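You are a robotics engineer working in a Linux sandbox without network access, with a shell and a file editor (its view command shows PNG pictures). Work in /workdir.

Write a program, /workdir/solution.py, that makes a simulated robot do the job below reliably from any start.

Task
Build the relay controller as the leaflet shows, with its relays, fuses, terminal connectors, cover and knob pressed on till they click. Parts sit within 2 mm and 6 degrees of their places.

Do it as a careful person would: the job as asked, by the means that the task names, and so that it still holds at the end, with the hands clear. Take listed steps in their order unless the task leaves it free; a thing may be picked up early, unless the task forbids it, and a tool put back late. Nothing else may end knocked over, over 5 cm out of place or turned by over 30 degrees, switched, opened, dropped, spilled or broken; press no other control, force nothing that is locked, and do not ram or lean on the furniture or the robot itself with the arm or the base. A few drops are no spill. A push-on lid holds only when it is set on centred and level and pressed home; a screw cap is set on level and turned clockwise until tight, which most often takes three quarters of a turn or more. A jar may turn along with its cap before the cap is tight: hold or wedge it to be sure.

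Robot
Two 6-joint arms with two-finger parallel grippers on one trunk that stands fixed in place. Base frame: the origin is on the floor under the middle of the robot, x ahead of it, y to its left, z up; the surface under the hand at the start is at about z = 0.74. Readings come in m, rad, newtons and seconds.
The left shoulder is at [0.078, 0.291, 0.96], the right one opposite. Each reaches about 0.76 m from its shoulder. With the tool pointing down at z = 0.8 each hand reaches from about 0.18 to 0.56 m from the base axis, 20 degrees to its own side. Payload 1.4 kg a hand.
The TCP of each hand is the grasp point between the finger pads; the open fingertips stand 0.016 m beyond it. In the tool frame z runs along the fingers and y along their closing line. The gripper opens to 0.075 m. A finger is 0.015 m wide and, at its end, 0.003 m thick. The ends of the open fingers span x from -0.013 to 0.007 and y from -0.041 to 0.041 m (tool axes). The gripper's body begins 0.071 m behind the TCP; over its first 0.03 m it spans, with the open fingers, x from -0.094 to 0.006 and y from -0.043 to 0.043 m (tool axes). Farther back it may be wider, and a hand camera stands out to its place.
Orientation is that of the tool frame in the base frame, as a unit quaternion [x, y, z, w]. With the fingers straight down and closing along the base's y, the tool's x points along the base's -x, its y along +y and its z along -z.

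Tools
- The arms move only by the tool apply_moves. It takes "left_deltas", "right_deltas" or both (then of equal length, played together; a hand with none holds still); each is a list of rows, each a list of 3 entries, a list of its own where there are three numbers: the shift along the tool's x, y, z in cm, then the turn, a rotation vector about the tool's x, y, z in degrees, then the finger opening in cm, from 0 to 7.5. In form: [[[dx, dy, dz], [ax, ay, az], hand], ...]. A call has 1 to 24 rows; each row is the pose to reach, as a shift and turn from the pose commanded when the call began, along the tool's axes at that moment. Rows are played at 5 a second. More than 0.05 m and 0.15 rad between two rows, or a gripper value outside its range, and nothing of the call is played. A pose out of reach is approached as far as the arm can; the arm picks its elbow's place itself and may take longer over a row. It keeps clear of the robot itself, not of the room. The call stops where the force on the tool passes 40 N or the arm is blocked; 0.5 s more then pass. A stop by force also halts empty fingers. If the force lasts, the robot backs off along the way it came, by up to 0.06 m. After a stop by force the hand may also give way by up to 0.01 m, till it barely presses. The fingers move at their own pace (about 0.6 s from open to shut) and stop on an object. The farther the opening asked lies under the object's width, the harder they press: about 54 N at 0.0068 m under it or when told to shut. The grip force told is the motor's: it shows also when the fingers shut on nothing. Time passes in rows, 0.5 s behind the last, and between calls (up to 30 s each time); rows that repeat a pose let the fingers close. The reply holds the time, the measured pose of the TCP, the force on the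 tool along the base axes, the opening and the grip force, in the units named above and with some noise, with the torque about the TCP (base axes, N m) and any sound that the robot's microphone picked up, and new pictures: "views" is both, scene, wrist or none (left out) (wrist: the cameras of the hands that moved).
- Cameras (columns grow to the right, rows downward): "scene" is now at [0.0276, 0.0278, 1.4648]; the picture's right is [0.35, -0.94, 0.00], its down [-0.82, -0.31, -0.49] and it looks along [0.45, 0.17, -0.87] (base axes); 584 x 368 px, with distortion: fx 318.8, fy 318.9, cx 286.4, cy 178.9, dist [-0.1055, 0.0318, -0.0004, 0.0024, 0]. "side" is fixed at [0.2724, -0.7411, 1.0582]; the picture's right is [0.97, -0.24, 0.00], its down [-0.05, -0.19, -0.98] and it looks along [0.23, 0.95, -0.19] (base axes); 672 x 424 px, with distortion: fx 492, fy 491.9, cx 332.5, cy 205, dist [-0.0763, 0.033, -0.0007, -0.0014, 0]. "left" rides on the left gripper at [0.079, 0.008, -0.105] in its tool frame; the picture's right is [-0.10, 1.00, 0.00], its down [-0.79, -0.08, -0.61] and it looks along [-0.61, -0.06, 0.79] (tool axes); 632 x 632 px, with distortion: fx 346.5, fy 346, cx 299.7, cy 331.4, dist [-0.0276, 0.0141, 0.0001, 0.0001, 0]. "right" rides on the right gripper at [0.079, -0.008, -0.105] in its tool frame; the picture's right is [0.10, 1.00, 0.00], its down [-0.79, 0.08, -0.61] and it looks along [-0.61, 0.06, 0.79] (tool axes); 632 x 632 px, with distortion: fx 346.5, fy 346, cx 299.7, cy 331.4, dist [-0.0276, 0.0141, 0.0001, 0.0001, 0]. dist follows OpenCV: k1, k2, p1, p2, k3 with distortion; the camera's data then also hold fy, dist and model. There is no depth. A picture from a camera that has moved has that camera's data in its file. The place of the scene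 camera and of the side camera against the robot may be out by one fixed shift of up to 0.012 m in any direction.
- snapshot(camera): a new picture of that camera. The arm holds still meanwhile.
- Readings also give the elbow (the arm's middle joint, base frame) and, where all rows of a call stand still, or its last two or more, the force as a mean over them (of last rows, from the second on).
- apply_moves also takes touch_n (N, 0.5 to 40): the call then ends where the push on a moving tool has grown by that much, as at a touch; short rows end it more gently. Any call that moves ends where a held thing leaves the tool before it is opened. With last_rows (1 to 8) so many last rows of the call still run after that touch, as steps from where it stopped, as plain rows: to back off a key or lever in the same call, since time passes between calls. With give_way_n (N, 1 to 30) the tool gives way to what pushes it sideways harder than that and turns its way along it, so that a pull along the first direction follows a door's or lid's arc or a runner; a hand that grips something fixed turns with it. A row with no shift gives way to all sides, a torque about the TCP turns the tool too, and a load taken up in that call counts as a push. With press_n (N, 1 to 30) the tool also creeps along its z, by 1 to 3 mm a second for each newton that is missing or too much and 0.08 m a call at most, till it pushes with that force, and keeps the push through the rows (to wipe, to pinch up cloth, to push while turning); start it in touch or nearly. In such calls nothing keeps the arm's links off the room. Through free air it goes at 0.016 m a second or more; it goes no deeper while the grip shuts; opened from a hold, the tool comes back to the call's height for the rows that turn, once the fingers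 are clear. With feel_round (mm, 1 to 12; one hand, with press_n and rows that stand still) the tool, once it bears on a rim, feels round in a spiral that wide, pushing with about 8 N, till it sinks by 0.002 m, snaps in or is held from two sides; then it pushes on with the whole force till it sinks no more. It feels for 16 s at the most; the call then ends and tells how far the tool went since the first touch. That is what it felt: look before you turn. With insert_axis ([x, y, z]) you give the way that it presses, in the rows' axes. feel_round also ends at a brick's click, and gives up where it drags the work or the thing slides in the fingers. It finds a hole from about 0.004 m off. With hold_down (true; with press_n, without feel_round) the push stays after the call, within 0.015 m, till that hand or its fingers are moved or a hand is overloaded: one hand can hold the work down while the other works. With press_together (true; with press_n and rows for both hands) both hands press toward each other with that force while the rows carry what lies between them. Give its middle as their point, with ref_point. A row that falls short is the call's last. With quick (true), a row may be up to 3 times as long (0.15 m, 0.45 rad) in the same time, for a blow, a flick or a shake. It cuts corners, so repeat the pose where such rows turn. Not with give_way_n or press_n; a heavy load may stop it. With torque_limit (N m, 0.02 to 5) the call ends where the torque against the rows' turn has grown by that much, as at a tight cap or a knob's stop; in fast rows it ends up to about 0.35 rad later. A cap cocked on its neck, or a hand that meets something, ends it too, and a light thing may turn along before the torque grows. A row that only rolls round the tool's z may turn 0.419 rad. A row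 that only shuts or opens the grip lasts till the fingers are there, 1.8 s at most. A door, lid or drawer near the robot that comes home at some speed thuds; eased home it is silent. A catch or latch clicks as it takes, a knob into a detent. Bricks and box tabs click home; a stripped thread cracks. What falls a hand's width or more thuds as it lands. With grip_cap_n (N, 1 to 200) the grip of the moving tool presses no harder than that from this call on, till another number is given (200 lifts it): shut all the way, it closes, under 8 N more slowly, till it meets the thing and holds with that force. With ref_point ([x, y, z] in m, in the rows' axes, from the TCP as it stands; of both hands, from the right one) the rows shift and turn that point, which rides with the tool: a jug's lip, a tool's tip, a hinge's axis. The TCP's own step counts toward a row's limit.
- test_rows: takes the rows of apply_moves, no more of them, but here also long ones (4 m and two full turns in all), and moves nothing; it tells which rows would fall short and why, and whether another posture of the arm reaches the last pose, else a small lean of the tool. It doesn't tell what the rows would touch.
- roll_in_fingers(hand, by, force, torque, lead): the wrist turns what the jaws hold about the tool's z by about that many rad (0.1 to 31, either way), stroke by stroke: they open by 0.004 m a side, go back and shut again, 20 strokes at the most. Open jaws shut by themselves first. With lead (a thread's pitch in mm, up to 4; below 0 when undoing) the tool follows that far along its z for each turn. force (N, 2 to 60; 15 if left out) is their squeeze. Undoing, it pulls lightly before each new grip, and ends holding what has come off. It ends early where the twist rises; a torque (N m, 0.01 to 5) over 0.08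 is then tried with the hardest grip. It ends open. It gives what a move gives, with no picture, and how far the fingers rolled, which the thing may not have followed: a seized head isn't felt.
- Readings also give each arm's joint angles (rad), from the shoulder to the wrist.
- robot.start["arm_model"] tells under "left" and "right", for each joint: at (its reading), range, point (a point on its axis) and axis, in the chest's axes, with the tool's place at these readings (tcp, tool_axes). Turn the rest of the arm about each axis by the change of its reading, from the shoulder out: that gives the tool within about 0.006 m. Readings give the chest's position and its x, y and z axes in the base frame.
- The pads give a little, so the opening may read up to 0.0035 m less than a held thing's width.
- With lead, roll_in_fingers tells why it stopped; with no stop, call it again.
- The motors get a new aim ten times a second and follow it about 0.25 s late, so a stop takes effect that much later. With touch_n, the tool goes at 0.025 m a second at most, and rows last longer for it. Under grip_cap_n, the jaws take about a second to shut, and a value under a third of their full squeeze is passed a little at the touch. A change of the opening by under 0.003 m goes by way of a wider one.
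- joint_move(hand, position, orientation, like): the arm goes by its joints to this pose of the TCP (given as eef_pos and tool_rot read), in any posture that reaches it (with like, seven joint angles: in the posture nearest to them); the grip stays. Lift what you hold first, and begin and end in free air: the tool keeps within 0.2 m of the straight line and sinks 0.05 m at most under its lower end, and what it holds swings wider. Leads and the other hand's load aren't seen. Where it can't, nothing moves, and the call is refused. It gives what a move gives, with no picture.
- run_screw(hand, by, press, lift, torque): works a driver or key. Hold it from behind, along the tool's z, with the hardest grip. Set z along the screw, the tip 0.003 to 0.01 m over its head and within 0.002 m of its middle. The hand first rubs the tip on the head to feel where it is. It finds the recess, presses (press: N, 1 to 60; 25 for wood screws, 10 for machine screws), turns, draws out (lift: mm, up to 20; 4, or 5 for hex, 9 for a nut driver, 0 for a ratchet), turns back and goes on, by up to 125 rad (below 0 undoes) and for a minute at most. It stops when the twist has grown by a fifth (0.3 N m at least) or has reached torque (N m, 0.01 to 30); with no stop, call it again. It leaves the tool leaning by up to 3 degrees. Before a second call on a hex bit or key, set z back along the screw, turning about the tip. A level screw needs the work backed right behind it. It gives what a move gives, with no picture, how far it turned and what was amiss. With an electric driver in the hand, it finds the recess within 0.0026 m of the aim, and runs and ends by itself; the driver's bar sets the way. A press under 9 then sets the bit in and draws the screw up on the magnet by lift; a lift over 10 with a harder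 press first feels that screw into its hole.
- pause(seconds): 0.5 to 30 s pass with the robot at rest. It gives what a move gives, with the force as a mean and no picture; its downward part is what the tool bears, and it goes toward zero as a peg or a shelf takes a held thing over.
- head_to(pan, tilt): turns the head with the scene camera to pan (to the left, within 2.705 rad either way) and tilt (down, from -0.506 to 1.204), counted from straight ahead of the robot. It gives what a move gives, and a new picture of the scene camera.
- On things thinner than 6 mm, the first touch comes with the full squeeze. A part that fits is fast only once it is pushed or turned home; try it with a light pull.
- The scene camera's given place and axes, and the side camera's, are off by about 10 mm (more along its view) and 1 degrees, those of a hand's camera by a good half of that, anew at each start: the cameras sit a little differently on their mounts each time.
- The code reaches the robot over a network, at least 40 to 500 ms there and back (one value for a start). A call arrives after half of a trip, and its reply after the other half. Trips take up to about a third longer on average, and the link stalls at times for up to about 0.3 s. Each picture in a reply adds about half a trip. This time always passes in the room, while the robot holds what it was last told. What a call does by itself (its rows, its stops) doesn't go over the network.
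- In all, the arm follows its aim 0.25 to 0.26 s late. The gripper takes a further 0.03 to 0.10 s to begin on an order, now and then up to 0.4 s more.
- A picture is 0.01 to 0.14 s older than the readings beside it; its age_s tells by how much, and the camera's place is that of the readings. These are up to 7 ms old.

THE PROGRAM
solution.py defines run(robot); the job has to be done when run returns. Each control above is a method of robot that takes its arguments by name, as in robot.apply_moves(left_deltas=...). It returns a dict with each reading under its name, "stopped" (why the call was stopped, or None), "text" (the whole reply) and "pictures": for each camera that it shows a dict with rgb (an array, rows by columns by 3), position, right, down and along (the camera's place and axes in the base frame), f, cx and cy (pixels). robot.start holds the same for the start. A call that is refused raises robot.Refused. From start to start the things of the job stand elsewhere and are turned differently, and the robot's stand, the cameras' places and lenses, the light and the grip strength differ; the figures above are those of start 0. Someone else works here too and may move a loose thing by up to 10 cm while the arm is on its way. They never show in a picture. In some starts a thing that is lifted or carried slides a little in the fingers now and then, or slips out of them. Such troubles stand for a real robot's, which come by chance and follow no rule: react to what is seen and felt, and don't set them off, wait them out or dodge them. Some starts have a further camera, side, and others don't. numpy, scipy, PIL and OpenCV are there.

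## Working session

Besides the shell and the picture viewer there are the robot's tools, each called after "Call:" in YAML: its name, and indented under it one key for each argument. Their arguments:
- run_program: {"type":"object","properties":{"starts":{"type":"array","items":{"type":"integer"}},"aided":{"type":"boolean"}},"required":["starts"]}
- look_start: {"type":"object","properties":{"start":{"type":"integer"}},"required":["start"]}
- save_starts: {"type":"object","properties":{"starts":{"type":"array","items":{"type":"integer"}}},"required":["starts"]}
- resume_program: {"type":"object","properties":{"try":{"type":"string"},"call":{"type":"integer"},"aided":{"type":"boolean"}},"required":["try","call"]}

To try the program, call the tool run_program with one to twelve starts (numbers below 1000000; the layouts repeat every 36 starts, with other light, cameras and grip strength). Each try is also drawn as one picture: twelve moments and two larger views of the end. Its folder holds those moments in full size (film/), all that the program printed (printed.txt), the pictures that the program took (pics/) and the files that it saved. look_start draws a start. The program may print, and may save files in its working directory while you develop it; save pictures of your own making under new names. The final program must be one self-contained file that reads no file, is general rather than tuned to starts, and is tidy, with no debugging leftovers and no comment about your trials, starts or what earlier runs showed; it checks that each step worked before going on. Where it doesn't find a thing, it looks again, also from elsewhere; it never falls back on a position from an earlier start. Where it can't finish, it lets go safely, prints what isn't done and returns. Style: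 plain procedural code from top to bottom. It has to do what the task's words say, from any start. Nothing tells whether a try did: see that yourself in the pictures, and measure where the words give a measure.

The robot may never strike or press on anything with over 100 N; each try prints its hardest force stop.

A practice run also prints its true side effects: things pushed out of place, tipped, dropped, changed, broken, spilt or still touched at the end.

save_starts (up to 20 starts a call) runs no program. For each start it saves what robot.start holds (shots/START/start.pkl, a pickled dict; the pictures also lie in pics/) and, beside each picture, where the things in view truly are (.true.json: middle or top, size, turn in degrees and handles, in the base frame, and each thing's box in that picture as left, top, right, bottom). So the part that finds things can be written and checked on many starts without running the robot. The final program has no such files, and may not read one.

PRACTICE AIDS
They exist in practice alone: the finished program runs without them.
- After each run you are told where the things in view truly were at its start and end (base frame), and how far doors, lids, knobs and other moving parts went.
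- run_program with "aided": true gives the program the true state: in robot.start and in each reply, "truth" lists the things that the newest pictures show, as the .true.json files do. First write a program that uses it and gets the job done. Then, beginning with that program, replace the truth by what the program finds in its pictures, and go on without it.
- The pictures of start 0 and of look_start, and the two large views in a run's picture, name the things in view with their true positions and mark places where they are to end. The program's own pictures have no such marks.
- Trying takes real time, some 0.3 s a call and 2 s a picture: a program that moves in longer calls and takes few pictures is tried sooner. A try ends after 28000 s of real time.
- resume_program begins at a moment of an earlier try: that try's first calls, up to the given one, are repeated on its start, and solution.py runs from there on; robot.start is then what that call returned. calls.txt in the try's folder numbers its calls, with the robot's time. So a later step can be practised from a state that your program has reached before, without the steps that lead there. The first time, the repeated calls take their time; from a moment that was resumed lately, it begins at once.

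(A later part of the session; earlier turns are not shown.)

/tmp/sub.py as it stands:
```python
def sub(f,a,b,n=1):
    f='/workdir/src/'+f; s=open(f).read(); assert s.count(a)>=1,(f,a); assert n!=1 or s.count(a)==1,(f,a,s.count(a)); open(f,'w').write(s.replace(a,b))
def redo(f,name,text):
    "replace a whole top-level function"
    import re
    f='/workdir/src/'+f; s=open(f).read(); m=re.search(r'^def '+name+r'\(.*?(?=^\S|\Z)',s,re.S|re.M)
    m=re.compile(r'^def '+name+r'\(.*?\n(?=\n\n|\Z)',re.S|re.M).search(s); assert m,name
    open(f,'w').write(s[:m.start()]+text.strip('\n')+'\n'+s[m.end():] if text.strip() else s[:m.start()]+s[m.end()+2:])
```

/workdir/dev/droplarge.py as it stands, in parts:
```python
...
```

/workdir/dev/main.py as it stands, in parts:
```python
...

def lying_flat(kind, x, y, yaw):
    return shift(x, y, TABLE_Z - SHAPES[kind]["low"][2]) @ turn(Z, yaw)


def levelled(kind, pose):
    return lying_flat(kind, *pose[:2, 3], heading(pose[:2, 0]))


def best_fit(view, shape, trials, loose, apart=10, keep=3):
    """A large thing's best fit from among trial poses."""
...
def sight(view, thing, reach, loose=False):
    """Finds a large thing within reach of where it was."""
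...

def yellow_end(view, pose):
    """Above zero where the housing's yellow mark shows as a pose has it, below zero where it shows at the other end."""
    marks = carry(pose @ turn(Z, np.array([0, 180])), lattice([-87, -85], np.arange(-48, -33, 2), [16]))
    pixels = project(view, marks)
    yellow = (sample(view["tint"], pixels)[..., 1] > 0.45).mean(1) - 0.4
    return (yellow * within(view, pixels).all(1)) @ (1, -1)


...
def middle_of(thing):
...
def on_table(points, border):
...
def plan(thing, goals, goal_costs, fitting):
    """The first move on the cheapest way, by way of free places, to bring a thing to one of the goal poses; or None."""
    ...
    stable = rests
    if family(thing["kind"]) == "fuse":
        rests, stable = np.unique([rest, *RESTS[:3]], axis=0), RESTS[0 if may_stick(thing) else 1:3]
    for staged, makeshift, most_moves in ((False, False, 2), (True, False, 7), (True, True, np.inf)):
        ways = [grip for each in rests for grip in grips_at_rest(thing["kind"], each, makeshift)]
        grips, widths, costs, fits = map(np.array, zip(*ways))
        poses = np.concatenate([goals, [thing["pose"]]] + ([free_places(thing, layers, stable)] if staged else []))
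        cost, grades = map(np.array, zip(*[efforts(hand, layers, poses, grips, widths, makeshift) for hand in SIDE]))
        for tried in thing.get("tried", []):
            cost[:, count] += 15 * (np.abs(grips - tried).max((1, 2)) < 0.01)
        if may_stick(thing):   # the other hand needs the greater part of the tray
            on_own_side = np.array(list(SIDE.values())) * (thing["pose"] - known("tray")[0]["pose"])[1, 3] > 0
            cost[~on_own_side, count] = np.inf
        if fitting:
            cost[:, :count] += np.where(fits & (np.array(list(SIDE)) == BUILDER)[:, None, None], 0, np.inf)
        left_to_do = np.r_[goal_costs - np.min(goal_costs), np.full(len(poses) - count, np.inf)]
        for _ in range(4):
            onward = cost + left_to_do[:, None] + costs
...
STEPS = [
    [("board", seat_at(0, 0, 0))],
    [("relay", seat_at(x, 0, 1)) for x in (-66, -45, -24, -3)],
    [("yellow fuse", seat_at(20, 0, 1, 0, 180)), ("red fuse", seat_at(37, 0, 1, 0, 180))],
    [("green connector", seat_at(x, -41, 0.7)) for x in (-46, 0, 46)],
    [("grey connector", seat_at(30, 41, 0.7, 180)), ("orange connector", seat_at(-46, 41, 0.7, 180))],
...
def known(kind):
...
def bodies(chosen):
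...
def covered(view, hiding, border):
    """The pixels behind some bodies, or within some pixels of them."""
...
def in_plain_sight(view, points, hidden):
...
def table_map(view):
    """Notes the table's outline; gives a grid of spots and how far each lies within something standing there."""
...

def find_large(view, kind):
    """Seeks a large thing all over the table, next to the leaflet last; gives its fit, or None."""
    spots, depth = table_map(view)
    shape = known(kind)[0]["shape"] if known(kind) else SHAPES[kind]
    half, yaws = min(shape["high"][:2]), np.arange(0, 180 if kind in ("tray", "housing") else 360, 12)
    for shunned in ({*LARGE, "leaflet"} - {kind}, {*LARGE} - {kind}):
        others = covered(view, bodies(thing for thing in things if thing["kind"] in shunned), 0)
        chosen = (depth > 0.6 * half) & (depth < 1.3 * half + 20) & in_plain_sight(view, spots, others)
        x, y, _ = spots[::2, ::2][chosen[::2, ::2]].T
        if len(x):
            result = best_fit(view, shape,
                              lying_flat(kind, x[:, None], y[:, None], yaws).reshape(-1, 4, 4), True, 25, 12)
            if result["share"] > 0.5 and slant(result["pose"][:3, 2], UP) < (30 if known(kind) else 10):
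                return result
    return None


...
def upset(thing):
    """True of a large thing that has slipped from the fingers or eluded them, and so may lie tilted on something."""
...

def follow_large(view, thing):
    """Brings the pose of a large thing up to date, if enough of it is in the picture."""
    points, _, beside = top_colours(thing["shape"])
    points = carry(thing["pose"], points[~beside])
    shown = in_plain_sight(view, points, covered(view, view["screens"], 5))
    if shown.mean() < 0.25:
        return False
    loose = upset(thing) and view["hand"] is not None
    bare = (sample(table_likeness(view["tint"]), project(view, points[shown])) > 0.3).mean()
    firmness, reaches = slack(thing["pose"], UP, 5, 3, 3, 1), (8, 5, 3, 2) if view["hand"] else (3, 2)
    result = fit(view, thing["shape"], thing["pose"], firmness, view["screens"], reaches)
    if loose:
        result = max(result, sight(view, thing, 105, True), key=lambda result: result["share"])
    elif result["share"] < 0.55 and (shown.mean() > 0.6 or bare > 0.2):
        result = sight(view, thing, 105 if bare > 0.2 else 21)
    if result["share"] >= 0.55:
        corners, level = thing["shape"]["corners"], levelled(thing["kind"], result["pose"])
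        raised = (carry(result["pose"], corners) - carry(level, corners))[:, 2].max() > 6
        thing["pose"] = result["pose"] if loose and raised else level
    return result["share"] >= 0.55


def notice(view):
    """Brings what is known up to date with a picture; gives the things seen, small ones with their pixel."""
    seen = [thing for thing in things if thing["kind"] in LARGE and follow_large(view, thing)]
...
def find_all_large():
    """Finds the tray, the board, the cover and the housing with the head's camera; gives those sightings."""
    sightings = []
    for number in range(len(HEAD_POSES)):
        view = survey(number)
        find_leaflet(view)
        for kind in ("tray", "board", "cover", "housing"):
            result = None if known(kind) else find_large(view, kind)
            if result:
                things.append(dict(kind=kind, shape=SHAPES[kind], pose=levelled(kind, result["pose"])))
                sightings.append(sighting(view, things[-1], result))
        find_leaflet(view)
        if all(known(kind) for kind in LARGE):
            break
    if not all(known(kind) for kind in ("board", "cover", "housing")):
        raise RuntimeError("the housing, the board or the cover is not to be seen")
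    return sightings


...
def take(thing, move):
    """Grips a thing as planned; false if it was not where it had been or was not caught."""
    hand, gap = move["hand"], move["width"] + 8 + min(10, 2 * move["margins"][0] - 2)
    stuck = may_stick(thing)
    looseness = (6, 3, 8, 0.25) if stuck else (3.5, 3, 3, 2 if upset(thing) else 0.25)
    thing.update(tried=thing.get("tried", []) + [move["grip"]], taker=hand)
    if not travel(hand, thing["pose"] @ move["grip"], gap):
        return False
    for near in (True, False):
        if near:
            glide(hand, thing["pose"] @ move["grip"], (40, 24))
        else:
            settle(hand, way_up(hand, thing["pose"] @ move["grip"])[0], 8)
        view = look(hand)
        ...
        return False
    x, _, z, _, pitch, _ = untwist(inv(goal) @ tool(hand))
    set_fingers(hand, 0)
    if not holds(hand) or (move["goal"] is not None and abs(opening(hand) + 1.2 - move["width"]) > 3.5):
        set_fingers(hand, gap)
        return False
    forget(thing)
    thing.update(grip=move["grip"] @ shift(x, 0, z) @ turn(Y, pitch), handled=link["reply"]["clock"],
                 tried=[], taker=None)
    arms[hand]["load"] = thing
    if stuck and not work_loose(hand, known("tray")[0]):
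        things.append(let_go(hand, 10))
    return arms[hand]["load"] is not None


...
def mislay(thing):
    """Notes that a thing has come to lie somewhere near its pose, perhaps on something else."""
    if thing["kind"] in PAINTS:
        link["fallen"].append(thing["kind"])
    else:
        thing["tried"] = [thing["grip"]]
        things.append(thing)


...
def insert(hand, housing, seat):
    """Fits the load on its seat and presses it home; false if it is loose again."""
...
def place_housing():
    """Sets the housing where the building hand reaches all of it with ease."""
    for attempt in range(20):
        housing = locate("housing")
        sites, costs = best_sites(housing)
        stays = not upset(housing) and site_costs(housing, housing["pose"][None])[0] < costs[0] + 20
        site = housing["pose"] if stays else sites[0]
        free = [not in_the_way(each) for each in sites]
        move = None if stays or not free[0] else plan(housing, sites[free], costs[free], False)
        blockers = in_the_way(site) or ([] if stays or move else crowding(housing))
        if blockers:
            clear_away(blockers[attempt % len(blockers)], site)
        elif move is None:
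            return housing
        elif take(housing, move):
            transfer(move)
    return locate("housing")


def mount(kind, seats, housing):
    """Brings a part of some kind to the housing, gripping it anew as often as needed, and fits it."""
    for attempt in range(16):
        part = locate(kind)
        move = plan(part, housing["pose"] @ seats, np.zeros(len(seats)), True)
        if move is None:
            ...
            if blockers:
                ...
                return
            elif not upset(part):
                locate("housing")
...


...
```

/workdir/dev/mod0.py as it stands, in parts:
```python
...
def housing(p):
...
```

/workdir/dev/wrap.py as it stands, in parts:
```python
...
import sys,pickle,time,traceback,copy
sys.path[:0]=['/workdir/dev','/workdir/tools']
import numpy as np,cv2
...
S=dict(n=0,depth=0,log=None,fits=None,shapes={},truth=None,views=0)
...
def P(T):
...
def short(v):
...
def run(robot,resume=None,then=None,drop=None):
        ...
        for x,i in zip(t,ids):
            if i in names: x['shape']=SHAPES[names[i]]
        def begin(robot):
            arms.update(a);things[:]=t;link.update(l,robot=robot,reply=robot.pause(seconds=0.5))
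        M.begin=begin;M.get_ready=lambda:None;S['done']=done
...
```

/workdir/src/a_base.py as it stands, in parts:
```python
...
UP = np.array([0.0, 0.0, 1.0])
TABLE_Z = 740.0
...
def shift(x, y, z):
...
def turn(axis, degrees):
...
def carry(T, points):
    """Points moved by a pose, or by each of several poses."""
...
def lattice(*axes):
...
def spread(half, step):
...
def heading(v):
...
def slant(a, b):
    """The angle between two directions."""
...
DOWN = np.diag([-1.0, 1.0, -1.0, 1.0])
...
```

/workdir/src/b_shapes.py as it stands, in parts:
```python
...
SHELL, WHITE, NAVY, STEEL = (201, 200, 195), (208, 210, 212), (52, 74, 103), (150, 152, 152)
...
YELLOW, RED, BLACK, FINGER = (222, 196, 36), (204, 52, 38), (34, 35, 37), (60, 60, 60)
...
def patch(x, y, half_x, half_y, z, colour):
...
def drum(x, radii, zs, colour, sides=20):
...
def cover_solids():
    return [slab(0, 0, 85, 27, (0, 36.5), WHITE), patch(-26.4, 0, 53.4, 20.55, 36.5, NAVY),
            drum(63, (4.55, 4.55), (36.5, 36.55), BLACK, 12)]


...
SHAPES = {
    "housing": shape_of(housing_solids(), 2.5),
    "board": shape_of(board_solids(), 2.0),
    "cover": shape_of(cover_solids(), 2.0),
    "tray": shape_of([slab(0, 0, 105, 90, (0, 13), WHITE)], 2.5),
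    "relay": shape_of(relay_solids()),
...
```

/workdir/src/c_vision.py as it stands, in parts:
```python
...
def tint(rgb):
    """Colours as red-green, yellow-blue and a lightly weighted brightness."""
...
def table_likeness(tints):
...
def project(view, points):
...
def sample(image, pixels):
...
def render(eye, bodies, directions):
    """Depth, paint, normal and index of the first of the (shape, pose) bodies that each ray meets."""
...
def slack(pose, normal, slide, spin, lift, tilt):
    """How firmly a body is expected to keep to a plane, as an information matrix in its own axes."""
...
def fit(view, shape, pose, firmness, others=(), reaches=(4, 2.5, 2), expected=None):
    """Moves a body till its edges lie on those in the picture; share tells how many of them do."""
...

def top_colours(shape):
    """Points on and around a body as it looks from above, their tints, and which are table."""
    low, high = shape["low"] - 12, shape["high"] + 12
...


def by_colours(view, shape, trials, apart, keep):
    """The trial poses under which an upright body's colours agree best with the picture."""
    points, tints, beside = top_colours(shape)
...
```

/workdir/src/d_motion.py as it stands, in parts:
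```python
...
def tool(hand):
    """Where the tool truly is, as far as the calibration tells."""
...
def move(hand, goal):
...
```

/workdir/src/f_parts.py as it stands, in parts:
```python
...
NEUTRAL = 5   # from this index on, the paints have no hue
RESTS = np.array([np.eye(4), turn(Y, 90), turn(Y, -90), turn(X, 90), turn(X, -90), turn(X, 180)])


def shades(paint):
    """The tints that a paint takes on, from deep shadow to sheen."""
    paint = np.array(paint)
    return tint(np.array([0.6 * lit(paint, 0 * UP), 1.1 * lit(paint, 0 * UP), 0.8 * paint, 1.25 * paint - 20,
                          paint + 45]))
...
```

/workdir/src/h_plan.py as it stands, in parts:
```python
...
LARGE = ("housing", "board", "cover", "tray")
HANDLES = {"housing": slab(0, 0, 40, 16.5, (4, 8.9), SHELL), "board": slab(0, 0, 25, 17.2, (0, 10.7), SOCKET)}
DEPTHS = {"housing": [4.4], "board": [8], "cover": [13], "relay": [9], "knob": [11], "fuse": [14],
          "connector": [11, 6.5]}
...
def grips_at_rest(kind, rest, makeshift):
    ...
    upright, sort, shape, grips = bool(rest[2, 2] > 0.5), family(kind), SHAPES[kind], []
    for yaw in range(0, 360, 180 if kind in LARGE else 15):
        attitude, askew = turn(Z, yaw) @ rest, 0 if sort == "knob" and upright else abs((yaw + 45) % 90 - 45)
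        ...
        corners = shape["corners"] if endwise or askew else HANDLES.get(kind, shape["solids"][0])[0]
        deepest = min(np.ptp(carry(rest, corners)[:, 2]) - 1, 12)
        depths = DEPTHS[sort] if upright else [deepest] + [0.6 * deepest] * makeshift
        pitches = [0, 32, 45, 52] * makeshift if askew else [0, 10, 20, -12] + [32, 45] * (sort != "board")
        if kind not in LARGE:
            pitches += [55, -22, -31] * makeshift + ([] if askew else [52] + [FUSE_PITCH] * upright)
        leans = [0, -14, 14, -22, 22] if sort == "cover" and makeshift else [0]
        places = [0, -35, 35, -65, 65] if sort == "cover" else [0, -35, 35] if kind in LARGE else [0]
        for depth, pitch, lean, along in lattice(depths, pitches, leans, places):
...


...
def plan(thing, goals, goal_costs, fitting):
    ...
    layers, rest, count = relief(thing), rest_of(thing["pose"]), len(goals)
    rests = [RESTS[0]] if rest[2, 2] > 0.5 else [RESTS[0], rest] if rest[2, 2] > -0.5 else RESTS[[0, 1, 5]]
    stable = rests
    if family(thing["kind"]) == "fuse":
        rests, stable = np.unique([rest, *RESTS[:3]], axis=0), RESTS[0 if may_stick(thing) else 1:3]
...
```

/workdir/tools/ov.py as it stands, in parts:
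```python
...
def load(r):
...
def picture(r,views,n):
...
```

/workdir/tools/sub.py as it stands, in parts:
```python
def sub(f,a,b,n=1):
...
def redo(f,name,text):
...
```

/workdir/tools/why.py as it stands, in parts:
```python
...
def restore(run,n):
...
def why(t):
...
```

```bash
cd /workdir && grep -n "DROPTEST cover" -A60 runs/052_start410/log.txt | grep "best_fit\|inspect" | cut -c1-150 | head -16; grep -n "^def patch" -A4 src/b_shapes.py; grep -n "^[A-Z, ]* = " src/b_shapes.py | cut -c1-170; grep -n "def spread" -A3 src/*.py; python - <<'EOF'
import cv2,numpy as np,glob
f=sorted(glob.glob(f'/workdir/runs/052_start407/pics/*_left.png'))[-3]
im=cv2.imread(f)[::-1,::-1][300:520,180:440]
cv2.imwrite('/workdir/v.png',cv2.resize(im,None,fx=3,fy=3,interpolation=cv2.INTER_CUBIC))
EOF
```

```text
275- 227  477.9     inspect <cover (327.1,591.6,740.0 y137.5)> 1
278- 229  481.3         best_fit view229 cover share 0.16 (230.8,548.6,756.8 y138.4 t0.5) 
281- 229  481.3     inspect <cover (327.1,591.6,740.0 y137.5)> 2
284- 231  486.7         best_fit view231 cover share 0.43 (264.1,524.2,743.1 y138.7 t1.0) 
289- 233  493.3       best_fit view233 unit share 0.54 (327.9,580.3,732.9 y137.4 t0.2) 
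291- 233  493.3       best_fit view233 cover share 0.47 (283.3,502.4,834.5 y139.9 t4.0) 
293- 233  493.3       best_fit view233 cover share 0.62 (216.9,470.9,788.0 y149.1 rest3 t36.6) 
294- 233  493.3       best_fit view233 cover share 0.50 (691.6,45.5,724.3 y-86.9 t11.0) 
295- 233  493.3     inspect <cover (691.6,45.5,740.0 y-86.9)> 1
297- 237  503.5         best_fit view237 cover share 0.23 (672.0,56.3,754.3 y-79.2 t6.2) 
300- 237  503.5     inspect <cover (691.6,45.5,740.0 y-86.9)> 2
302- 239  506.7         best_fit view239 cover share 0.22 (679.2,59.0,753.9 y-81.7 t20.2) 
307- 242  516.3       best_fit view242 unit share 0.54 (327.5,579.5,733.8 y137.4 t0.2) 
309- 242  516.3       best_fit view242 cover share 0.44 (683.7,47.9,735.1 y-85.1 t4.8) 
311- 242  516.3       best_fit view242 cover share 0.52 (251.7,498.5,739.8 y-40.1 t43.8) 
312- 242  516.3       best_fit view242 cover share 0.49 (691.0,45.5,724.9 y-86.9 t11.1) 
20:def patch(x, y, half_x, half_y, z, colour):
21-    return slab(x, y, half_x, half_y, (z, z + 0.05), colour)
22-
23-
24-def drum(x, radii, zs, colour, sides=20):
5:TABLE = np.array([150.0, 125.0, 102.0])
6:PCB, SOCKET, SLOT = (44, 96, 79), (40, 44, 47), (8, 10, 14)
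7:SHELL, WHITE, NAVY, STEEL = (201, 200, 195), (208, 210, 212), (52, 74, 103), (150, 152, 152)
8:BLUE, GREEN, ORANGE, GREY = (50, 98, 178), (76, 153, 98), (215, 123, 50), (158, 162, 168)
9:YELLOW, RED, BLACK, FINGER = (222, 196, 36), (204, 52, 38), (34, 35, 37), (60, 60, 60)
125:PALM = block((-94, 12), (-62, 62), (-103, -58), FINGER, False)
126:SHAPES = {
src/a_base.py:73:def spread(half, step):
src/a_base.py-74-    n = int(np.ceil(half / step))
src/a_base.py-75-    return np.arange(-n, n + 1) * float(step)
src/a_base.py-76-
```

View /workdir/v.png

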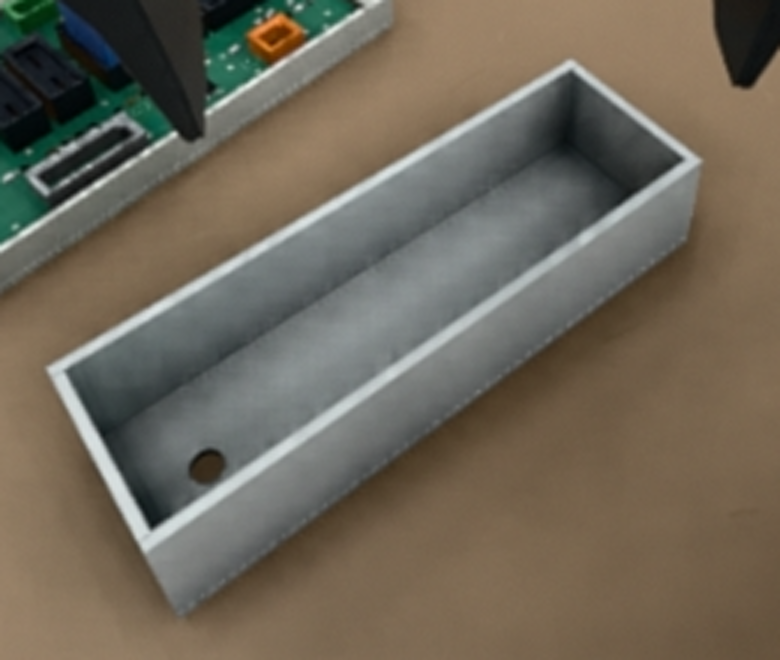

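```bash
cd /workdir && sed -n 1,34p src/f_parts.py && cat > /tmp/e3.py <<'EOF'
import sys; sys.path.insert(0,'/workdir/tools')
from sub import *
sub('b_shapes','''            drum(63, (4.55, 4.55), (36.5, 36.55), BLACK, 12)]''','''            drum(63, (4.55, 4.55), (36.5, 36.55), BLACK, 12), patch(0, 0, 82.4, 24.4, -0.05, STEEL)]''')
# attitudes move to the shapes
sub('f_parts','RESTS = np.array([np.eye(4), turn(Y, 90), turn(Y, -90), turn(X, 90), turn(X, -90), turn(X, 180)])\n','')
redo('h_plan','rest_of','')
s=open('/workdir/src/b_shapes.py').read()
s+='''RESTS = np.array([np.eye(4), turn(Y, 90), turn(Y, -90), turn(X, 90), turn(X, -90), turn(X, 180)])


def rest_of(pose):
    """The one of the plain attitudes that a pose is nearest to."""
    return RESTS[(RESTS[:, 2, :3] @ pose[2, :3]).argmax()]
'''
open('/workdir/src/b_shapes.py','w').write(s)
redo('c_vision','top_colours','''
def top_colours(shape, rest):
    """Points on and around a body as it looks from above in some attitude, their tints, and which are table."""
    corners = carry(rest, shape["corners"])
    low, high, floor = corners.min(0) - 12, corners.max(0) + 12, corners[:, 2].min()
    step = np.sqrt(np.prod((high - low)[:2]) / 500)
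    spots = lattice(np.arange(low[0] + step / 2, high[0], step), np.arange(low[1] + step / 2, high[1], step))
    eye = inv(rest) @ shift(0, 0, 5000) @ DOWN
    directions = np.c_[spots * (-1, 1) / 5000, np.ones(len(spots))]
    depth, colour, _, owner = render(eye, [(shape, np.eye(4))], directions)
    return carry(eye, directions * np.where(owner < 0, 5000 - floor, depth)[:, None]), tint(colour), owner < 0
''')
sub('c_vision','top_colours(shape)\n','top_colours(shape, rest_of(trials[0]))\n')
sub('c_vision',"under which an upright body's colours","under which a body's colours")
redo('e_calib','lying_flat','''
def lying_flat(kind, x, y, yaw, rest=RESTS[0]):
    return shift(x, y, TABLE_Z - carry(rest, SHAPES[kind]["corners"])[:, 2].min()) @ turn(Z, yaw) @ rest
''')
redo('e_calib','levelled','''
def levelled(kind, pose):
    rest = rest_of(pose)
    return lying_flat(kind, *pose[:2, 3], heading((pose @ inv(rest))[:2, 0]), rest)
''')
sub('e_calib','''def yellow_end(''','''def sight_anyhow(view, kind, spots, rests):
    """Finds a large thing at one of some spots, however it is turned, in one of some attitudes or tilted from it."""
    results, yaws = [], np.arange(0, 180 if kind in ("tray", "housing") else 360, 12)
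    shape, breadth = known(kind)[0]["shape"] if known(kind) else SHAPES[kind], (15, 5) if view["hand"] else (25, 12)
    for rest in rests:
        trials = lying_flat(kind, spots[:, :1], spots[:, 1:2], yaws, rest).reshape(-1, 4, 4)
        results.append(best_fit(view, shape, trials, True, *breadth))
        if results[-1]["share"] > 0.7:
            break
    return max(results, key=lambda result: result["share"])


def yellow_end(''')
redo('j_world','upset','')
sub('j_world','def find_large(','''def likely_rests(kind):
    """The attitudes in which a large thing may lie: only the cover topples, and only once it is upset."""
    return RESTS[[0, 5, 3, 4, 1, 2]] if kind == "cover" and any(thing["upset"] for thing in known(kind)) else RESTS[:1]


def find_large(''')
redo('j_world','find_large','''
def find_large(view, kind):
    """Seeks a large thing all over the table, next to other things last; gives its fit, or None."""
    spots, depth = table_map(view)
    half, most_tilt = min(SHAPES[kind]["high"][:2]), 25 if known(kind) else 10
    for shunned in ({*LARGE, "leaflet"} - {kind}, {"leaflet"} if known(kind) else {*LARGE} - {kind}):
        others = covered(view, bodies(thing for thing in things if thing["kind"] in shunned), 0)
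        chosen = ((depth > 0.6 * half) & (depth < 1.3 * half + 20) & in_plain_sight(view, spots, others))[::2, ::2]
        if chosen.any():
            result = sight_anyhow(view, kind, spots[::2, ::2][chosen], likely_rests(kind))
            if result["share"] > 0.5 and slant(result["pose"][2, :3], rest_of(result["pose"])[2, :3]) < most_tilt:
                return result
    return None
''')
redo('j_world','follow_large','''
def follow_large(view, thing):
    """Brings the pose of a large thing up to date if enough of it shows; an upset one may lie on something else."""
    points, _, beside = top_colours(thing["shape"], rest_of(thing["pose"]))
    points, kind = carry(thing["pose"], points[~beside]), thing["kind"]
    shown = in_plain_sight(view, points, covered(view, view["screens"], 5))
    if shown.mean() < 0.25:
        return False
    loose = thing["upset"] and view["hand"] is not None
    bare = (sample(table_likeness(view["tint"]), project(view, points[shown])) > 0.3).mean()
    firmness, reaches = slack(thing["pose"], UP, 5, 3, 3, 1), (8, 5, 3, 2) if view["hand"] else (3, 2)
    result = fit(view, thing["shape"], thing["pose"], firmness, view["screens"], reaches)
    if loose and result["share"] < 0.75:
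        spots = thing["pose"][:2, 3] + lattice(spread(130, 10), spread(130, 10))
        other = sight_anyhow(view, kind, spots, likely_rests(kind))
        result = other if other["share"] > result["share"] + 0.04 else result
    elif result["share"] < 0.55 and (shown.mean() > 0.6 or bare > 0.2) and not thing["upset"]:
        result = sight(view, thing, 105 if bare > 0.2 else 21)
    if result["share"] >= 0.55:
        corners, level = thing["shape"]["corners"], levelled(kind, result["pose"])
        raised = (carry(result["pose"], corners) - carry(level, corners))[:, 2].max() > 6
        thing["pose"] = result["pose"] if thing["upset"] and raised else level
    return result["share"] >= 0.55
''')
sub('k_hands','pose=levelled(kind, result["pose"])))','pose=levelled(kind, result["pose"]), upset=False))')
sub('k_hands','2 if upset(thing) else 0.25)','2 if thing.get("upset") else 0.25)')
sub('k_hands','''[move["grip"]], taker=hand)''','''[move["grip"]], taker=hand, upset=thing["kind"] in LARGE)''')
sub('k_hands','''tried=[], taker=None)''','''tried=[], taker=None, upset=thing["upset"] and thing["pose"][2, 2] < 0.7)''')
sub('k_hands','''        thing["tried"] = [thing["grip"]]
''','''        thing["upset"] = True
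''')
sub('l_fit','not upset(housing)','not housing["upset"]')
sub('l_fit','elif not upset(part):','elif not part["upset"]:')
sub('h_plan','''    rests = [RESTS[0]] if rest[2, 2] > 0.5 else [RESTS[0], rest] if rest[2, 2] > -0.5 else RESTS[[0, 1, 5]]
    stable = rests
''','''    by_way_of = [RESTS[1]] * bool(rest[2, 2] < -0.5 or thing["kind"] == "cover")
    rests = stable = [RESTS[0]] if rest[2, 2] > 0.5 else [RESTS[0], *by_way_of, rest]
''')
sub('h_plan','range(0, 360, 180 if kind in LARGE else 15)','range(0, 360, 90 if kind in LARGE else 15)')
sub('h_plan','''        deepest = min(np.ptp(carry(rest, corners)[:, 2]) - 1, 12)
        depths = DEPTHS[sort] if upright else [deepest] + [0.6 * deepest] * makeshift
''','''        length, width, height = np.ptp(carry(attitude, corners), axis=0)
        if width > 66:
            continue
        depths = DEPTHS[sort] if upright else [min(height - 1, 12)] + [0.6 * min(height - 1, 12)] * makeshift
''')
sub('h_plan','''places = [0, -35, 35, -65, 65] if sort == "cover" else [0, -35, 35] if kind in LARGE else [0]''','''places = [0, -35, 35, -65, 65] if length > 160 else [0, -35, 35] if kind in HANDLES else [0]''')
sub('h_plan','''if sort == "cover" and makeshift else''','''if sort == "cover" and upright and makeshift else''')
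EOF
python /tmp/e3.py; grep -n "HANDLES =" src/h_plan.py
```

```text
# ---------------------------------------------------------------- finding small parts

PAINTS = {"relay": BLUE, "yellow fuse": YELLOW, "red fuse": RED, "green connector": GREEN,
          "orange connector": ORANGE, "grey connector": GREY, "knob": BLACK}
NEUTRAL = 5   # from this index on, the paints have no hue
RESTS = np.array([np.eye(4), turn(Y, 90), turn(Y, -90), turn(X, 90), turn(X, -90), turn(X, 180)])


def shades(paint):
    """The tints that a paint takes on, from deep shadow to sheen."""
    paint = np.array(paint)
    return tint(np.array([0.6 * lit(paint, 0 * UP), 1.1 * lit(paint, 0 * UP), 0.8 * paint, 1.25 * paint - 20,
                          paint + 45]))


def sort_colours(tints):
    """For each tint the index of the part in PAINTS that it may belong to, or -1 for the table."""
    samples = [(index, shade) for index, paint in enumerate(PAINTS.values()) for shade in shades(paint)]
    samples += [(-1, tint(TABLE * gain)) for gain in (0.3, 0.45, 0.7, 1.1)]
    labels, centres = map(np.array, zip(*samples))
    return labels[((centres ** 2).sum(1) - 2 * tints @ centres.T).argmin(-1)]


def resting(shape, attitude, middle, floor):
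    """The pose of a part in some attitude, with its main solid's middle over a point and its foot on a floor."""
    x, y, _ = middle - carry(attitude, [shape["solids"][0][0].mean(0)])[0]
    return shift(x, y, floor - carry(attitude, shape["corners"])[:, 2].min()) @ attitude


def middle_of(thing):
    return carry(thing["pose"], [thing["shape"]["solids"][0][0].mean(0)])[0]


8:HANDLES = {"housing": slab(0, 0, 40, 16.5, (4, 8.9), SHELL), "board": slab(0, 0, 25, 17.2, (0, 10.7), SOCKET)}
```

```bash
cd /workdir && python - <<'EOF'
import sys; sys.path.insert(0,'/workdir/tools')
from sub import *
sub('h_plan','range(0, 360, 90 if kind in LARGE else 15)','range(0, 360, 180 if kind in HANDLES else 90 if kind in LARGE else 15)')
for f in('tools/why.py','dev/wrap.py'):
    s=open(f).read()
    s=s.replace("        if i in names: x['shape']=SHAPES[names[i]]\n","        if i in names: x['shape']=SHAPES[names[i]]\n        x.setdefault('upset',False)\n") if f.startswith('tools') else s.replace("            if i in names: x['shape']=SHAPES[names[i]]\n","            if i in names: x['shape']=SHAPES[names[i]]\n            x.setdefault('upset',False)\n")
    open(f,'w').write(s)
EOF
python tools/wrapfmt.py src/*.py; ./build.sh; cat tools/ov.py | head -30; sed -n 145,166p src/d_motion.py; grep -n "CHECKPOINT\|DROPTEST cover" runs/052_start40[27]/log.txt runs/052_start410/log.txt | grep -B1 DROPTEST | cut -c1-110
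```

```text
"""ov.py RUN view[:full] ... : overlays of the fits made in those views -> v.png"""
import sys,glob,pickle,json; sys.path[:0]=['/workdir/dev','/workdir/tools']
from main import *
import main as M
def folder(r): return sorted(glob.glob(f'/workdir/runs/{r}*'))[0]
def load(r):
    f=open(folder(r)+'/fits.pkl','rb');views={};shapes={};fits={}
    while True:
        try: x=pickle.load(f)
        except Exception: break
        if x[0]=='shape': shapes[x[1]]=x[2]
        elif x[0]=='view': views[x[1]]=x[2:]
        else: fits.setdefault(x[1],[]).append((x[2],shapes[x[3]],x[4],x[5]))
    return views,fits
def picture(r,views,n):
    v=dict(views[n][0]);cam=v['hand'] or 'scene'
    fs=[f for f in sorted(glob.glob(folder(r)+f'/pics/*_{cam}.png'))]
    ns=[k for k in views if (views[k][0]['hand'] or 'scene')==cam]
    off=OFF.setdefault((r,cam),1 if fs[0].split('/')[-1].startswith('000') else 0)
    path=fs[ns.index(n)+off]
    if v['hand']:
        want=carry(forward(cam,v['stated']),[(79,8*SIDE[cam],-105)])[0];c=fs[ns.index(n)+off:][:25]
        d=np.array([norm(np.array(json.load(open(f[:-3]+'json'))['position'])*1000-want) for f in c]);path=c[int(np.argmax(d<d.min()+.3))]
    rgb=cv2.imread(path)[:,:,::-1].copy()
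    v['image']=balanced(rgb);v['tint']=tint(v['image']);v['labels']=sort_colours(v['tint']);v['rgb']=rgb
    v['screens']=[(shape_of(finger_solids(views[n][1])+[PALM]),v['tool'])] if v['hand'] else []
    return v
OFF={};POS={}
def draw(view,bodies,s=2,box=None,pad=25,others=()):
    im=np.clip(view['image'],0,255).astype(np.uint8)[:,:,::-1]
def look(hand):
    """A picture from a hand's camera once it has come to rest, with the fingers as they stand in it."""
    arm = arms[hand]
    for _ in range(4):
        picture = listen(link["robot"].snapshot(camera=hand))["pictures"][hand]
        read = camera_pose(picture) @ inv(arm["stated eye"])
        if norm((read - reading(hand))[:3, 3]) < 2.5:
            break
        link["reply"] = listen(link["robot"].pause(seconds=1))
    view = view_of(picture, corrected(hand, read) @ arm["eye"])
    view.update(hand=hand, stated=inverse(hand, read), tool=corrected(hand, read))
    view["screens"] = [(shape_of(finger_solids(opening(hand)) + [PALM]), view["tool"])]
    return view


def overview(pan, tilt):
    """A picture from the head's camera."""
    link["reply"] = link["robot"].head_to(pan=pan, tilt=tilt)
    picture = link["reply"]["pictures"]["scene"]
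    return dict(view_of(picture, camera_pose(picture) @ link["head"]), hand=None,
                stated=camera_pose(picture), screens=[])

runs/052_start402/log.txt:262: 221  424.4 CHECKPOINT 221
runs/052_start402/log.txt:279: 237  452.3       !! DROPTEST cover [439.7 198.1 884.3]
--
runs/052_start407/log.txt:224: 195  358.2 CHECKPOINT 195
runs/052_start407/log.txt:241: 211  385.0       !! DROPTEST cover [428.2 532.8 890.1]
--
runs/052_start410/log.txt:254: 210  442.3 CHECKPOINT 210
runs/052_start410/log.txt:270: 227  473.1       !! DROPTEST cover [325.8 593.8 882.1]
```

```bash
cd /workdir && export OMP_NUM_THREADS=1 && cat > /tmp/t1.py <<'EOF'
import sys,time; sys.path[:0]=['/workdir/dev','/workdir/tools']
from why import *
import ov,wrap
for run,n,m in(('052_start402',221,237),('052_start407',195,211),('052_start410',210,227)):
    restore(run,n);views,fits=ov.load(run);c=known('cover')[0];H=known('housing')[0]
    vs=[k for k in views if k>m][:3];c['upset']=True
    c['pose']=levelled('cover',H['pose']);p0=c['pose']
    for k in vs:
        v=ov.picture(run,views,k);t=time.process_time();c['pose']=p0
        if v['hand']:
            spots=p0[:2,3]+lattice(spread(130,10),spread(130,10))
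            rs=[sight_anyhow(v,'cover',spots,[r]) for r in likely_rests('cover')]
            print(run,k,[round(r['share'],2) for r in rs],wrap.P(max(rs,key=lambda r:r['share'])['pose']),round(time.process_time()-t,1))
        else:
            r=find_large(v,'cover');print(run,k,'scene',r and wrap.short(r),round(time.process_time()-t,1))
    v=ov.picture(run,views,vs[1]);c['pose']=p0;print(follow_large(v,c),wrap.P(c['pose']))
    for _ in range(5):
        t=time.process_time();mv=plan(c,H['pose']@STEPS[5][0][1],np.zeros(1),True);print('   ',mv and wrap.short(mv),round(time.process_time()-t,1))
        if not mv or mv['goal'] is not None: break
        c['pose']=mv['target']
EOF
python /tmp/t1.py 2>&1 | cut -c1-170
```

```text
052_start402 239 [np.float64(0.34), np.float64(0.91), np.float64(0.37), np.float64(0.37), np.float64(0.17), np.float64(0.17)] (341.2,229.3,779.8 y-100.9 rest5 t15.1) 7.9
052_start402 241 [np.float64(0.38), np.float64(0.72), np.float64(0.46), np.float64(0.46), np.float64(0.24), np.float64(0.11)] (338.6,228.2,783.7 y-100.9 rest5 t11.9) 8.1
052_start402 243 scene None 7.4
True (338.6,228.2,783.7 y-100.9 rest5 t11.9)
    [left w54 grip[166.3  -0.  -68.9]@[-5.4  0.  -2.7] ->(343.0,315.8,825.0 y90.0 rest1) cost 0 goal None margins [10 10]] 0.4
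    [left w54 grip[  0. -45.   0.]@[-5.4  0.  38.2] ->(343.0,454.0,740.0 y90.0) cost 0 goal None margins [10 10]] 0.5
    [left w54 grip[0. 0. 0.]@[-0.7  0.  39.5] ->(432.5,216.7,756.0 y-102.3) cost 0 goal 0 margins [10 10]] 0.0
052_start407 213 [np.float64(0.3), np.float64(0.86), np.float64(0.27), np.float64(0.28), np.float64(0.25), np.float64(0.27)] (294.2,453.1,773.1 y-66.5 rest5 t3.5) 7.3
052_start407 215 [np.float64(0.22), np.float64(0.72), np.float64(0.17), np.float64(0.17), np.float64(0.04), np.float64(0.0)] (293.9,452.0,772.9 y-66.5 rest5 t1.3) 7.3
052_start407 217 scene share 0.71 (288.3,440.4,756.4 y112.1 t3.2) 0.2
True (293.9,452.0,776.5 y-66.5 rest5)
    [left w54 grip[180.   0.   0.]@[-0.7  0.  -4. ] ->(379.0,274.0,776.5 y60.0 rest5) cost 0 goal None margins [10 10]] 0.4
    [left w54 grip[166.3  -0.  -68.9]@[-5.4  0.  -2.7] ->(280.1,426.2,825.0 y120.0 rest1) cost 0 goal None margins [10 10]] 0.4
    [left w54 grip[  0. -45.   0.]@[-5.4  0.  38.2] ->(379.0,274.0,740.0 y60.0) cost 0 goal None margins [10 10]] 0.6
    [left w54 grip[0. 0. 0.]@[-0.7  0.  39.5] ->(421.3,534.2,756.0 y122.2) cost 0 goal 0 margins [10 10]] 0.0
052_start410 229 [np.float64(0.17), np.float64(0.24), np.float64(0.13), np.float64(0.13), np.float64(0.15), np.float64(0.1)] (209.1,573.5,775.9 y138.6 rest5 t1.3) 7.4
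052_start410 231 [np.float64(0.43), np.float64(0.6), np.float64(0.09), np.float64(0.17), np.float64(0.09), np.float64(0.02)] (265.8,524.2,774.8 y-41.3 rest5 t2.6) 7.6
052_start410 233 scene share 0.61 (315.1,-112.3,783.1 y-90.2 rest3 t18.7) 5.5
True (265.8,524.2,776.5 y-41.3 rest5)
    [left w54 grip[166.3  -0.  -68.9]@[-5.4  0.  -2.7] ->(331.0,292.2,825.0 y-90.0 rest1) cost 0 goal None margins [10 10]] 0.6
    [left w54 grip[  0. -45.   0.]@[-5.4  0.  38.2] ->(391.0,322.0,740.0 y-60.0) cost 0 goal None margins [10 10]] 0.7
    [left w54 grip[0. 0. 0.]@[-0.7  0.  39.5] ->(325.5,587.2,756.0 y137.3) cost 0 goal 0 margins [10 10]] 0.0
```

```bash
cd /workdir && export OMP_NUM_THREADS=1 && python - <<'EOF'
import sys; sys.path.insert(0,'/workdir/tools')
from sub import *
sub('j_world','{"leaflet"} if known(kind) else','{"leaflet", "tray"} if known(kind) else')
sub('h_plan','''        for tried in thing.get("tried", []):
''','''        tops = carry(poses, thing["shape"]["corners"])[..., 2].max(1, keepdims=True)
        cost += 2 * np.maximum(0, tops - 40 - carry(poses, grips[:, :3, 3])[..., 2])   # tall things are held high up
        for tried in thing.get("tried", []):
''')
EOF
python tools/wrapfmt.py src/*.py; ./build.sh; sed -i "s/    for k in vs:/    for k in vs[:0]:/" /tmp/t1.py; python /tmp/t1.py | cut -c1-150; cat > solution.py <<'EOF'
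import sys; sys.path.insert(0,'/workdir/dev')
import wrap,numpy as np
from wrap import M,S
def drop(load,hand,rows):
    "let a large part fall while it travels high over another thing"
    k=load['kind']
    if k not in M.LARGE or len(rows)<6: return 0
    T=M.tool(hand);P=[(T@M.shift(*np.array(r[0])*10)@M.inv(load['grip']))[:3,3] for r in rows]
    if P[-1][2]<M.TABLE_Z+70: return 0
    J=[j for j in range(1,len(rows)-3) if P[j][2]>M.TABLE_Z+50]
    if k=='cover': targets=[M.known('housing')[0]['pose'][:3,3]];lim=(0,60)
    else: targets=[M.middle_of(t) for t in M.things if t['kind']!='leaflet'];lim=(0,75)
    ok=[j for j in J if any(lim[0]<M.norm((P[j]-t)[:2])<lim[1] for t in targets) and M.on_table(P[j][None],110)]
    return int(ok[int(S['rng'].integers(min(3,len(ok))))]) if ok else 0
def run(robot):
    M.STEPS[:]=[M.STEPS[0],M.STEPS[1][::3],M.STEPS[5]]
    wrap.run(robot,drop=drop)
EOF
cp solution.py dev/droplarge.py; timeout 400 python tools/plantest.py 0 4 14 20 | cut -c1-200
```

```text
True (338.6,228.2,783.7 y-100.9 rest5 t11.9)
    [left w54 grip[166.3  -0.  -68.9]@[-40.4   0.   -2.7] ->(309.9,433.8,825.0 y-60.0 rest1) cost 0 goal None margins [10 10]] 2.2
    [left w54 grip[  0. -45.   0.]@[-40.4   0.   38.2] ->(379.0,466.0,740.0 y-30.0) cost 0 goal None margins [10 10]] 0.6
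    [left w54 grip[0. 0. 0.]@[-0.7  0.  39.5] ->(432.5,216.7,756.0 y-102.3) cost 0 goal 0 margins [10 10]] 0.0
True (293.9,452.0,776.5 y-66.5 rest5)
    [left w54 grip[180.   0.   0.]@[-0.7  0.  -4. ] ->(439.0,274.0,776.5 y-60.0 rest5) cost 0 goal None margins [10 10]] 0.5
    [left w54 grip[166.3  -0.  -68.9]@[-40.4   0.   -2.7] ->(280.1,426.2,825.0 y120.0 rest1) cost 0 goal None margins [10 10]] 0.5
    [left w54 grip[  0. -45.   0.]@[-40.4   0.   38.2] ->(439.0,274.0,740.0 y-60.0) cost 0 goal None margins [10 10]] 0.6
    [left w54 grip[0. 0. 0.]@[-0.7  0.  39.5] ->(421.3,534.2,756.0 y122.2) cost 0 goal 0 margins [10 10]] 0.0
True (265.8,524.2,776.5 y-41.3 rest5)
    [left w54 grip[180.   0.   0.]@[-0.7  0.  -4. ] ->(391.0,322.0,776.5 y-60.0 rest5) cost 0 goal None margins [10 10]] 0.6
    [left w54 grip[166.3  -0.  -68.9]@[-40.4   0.   -2.7] ->(261.9,421.8,825.0 y-60.0 rest1) cost 0 goal None margins [10 10]] 0.7
    [left w54 grip[  0. -45.   0.]@[-40.4   0.   38.2] ->(391.0,322.0,740.0 y-60.0) cost 0 goal None margins [10 10]] 0.8
    [left w54 grip[0. 0. 0.]@[-0.7  0.  39.5] ->(325.5,587.2,756.0 y137.3) cost 0 goal 0 margins [10 10]] 0.0
0 20 3s site 77 160226 CLEAR
4 23 18s site 54 150093 gre:r55!l0
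14 24 5s site 8 150116
20 22 5s site 77 150107 CLEAR
```

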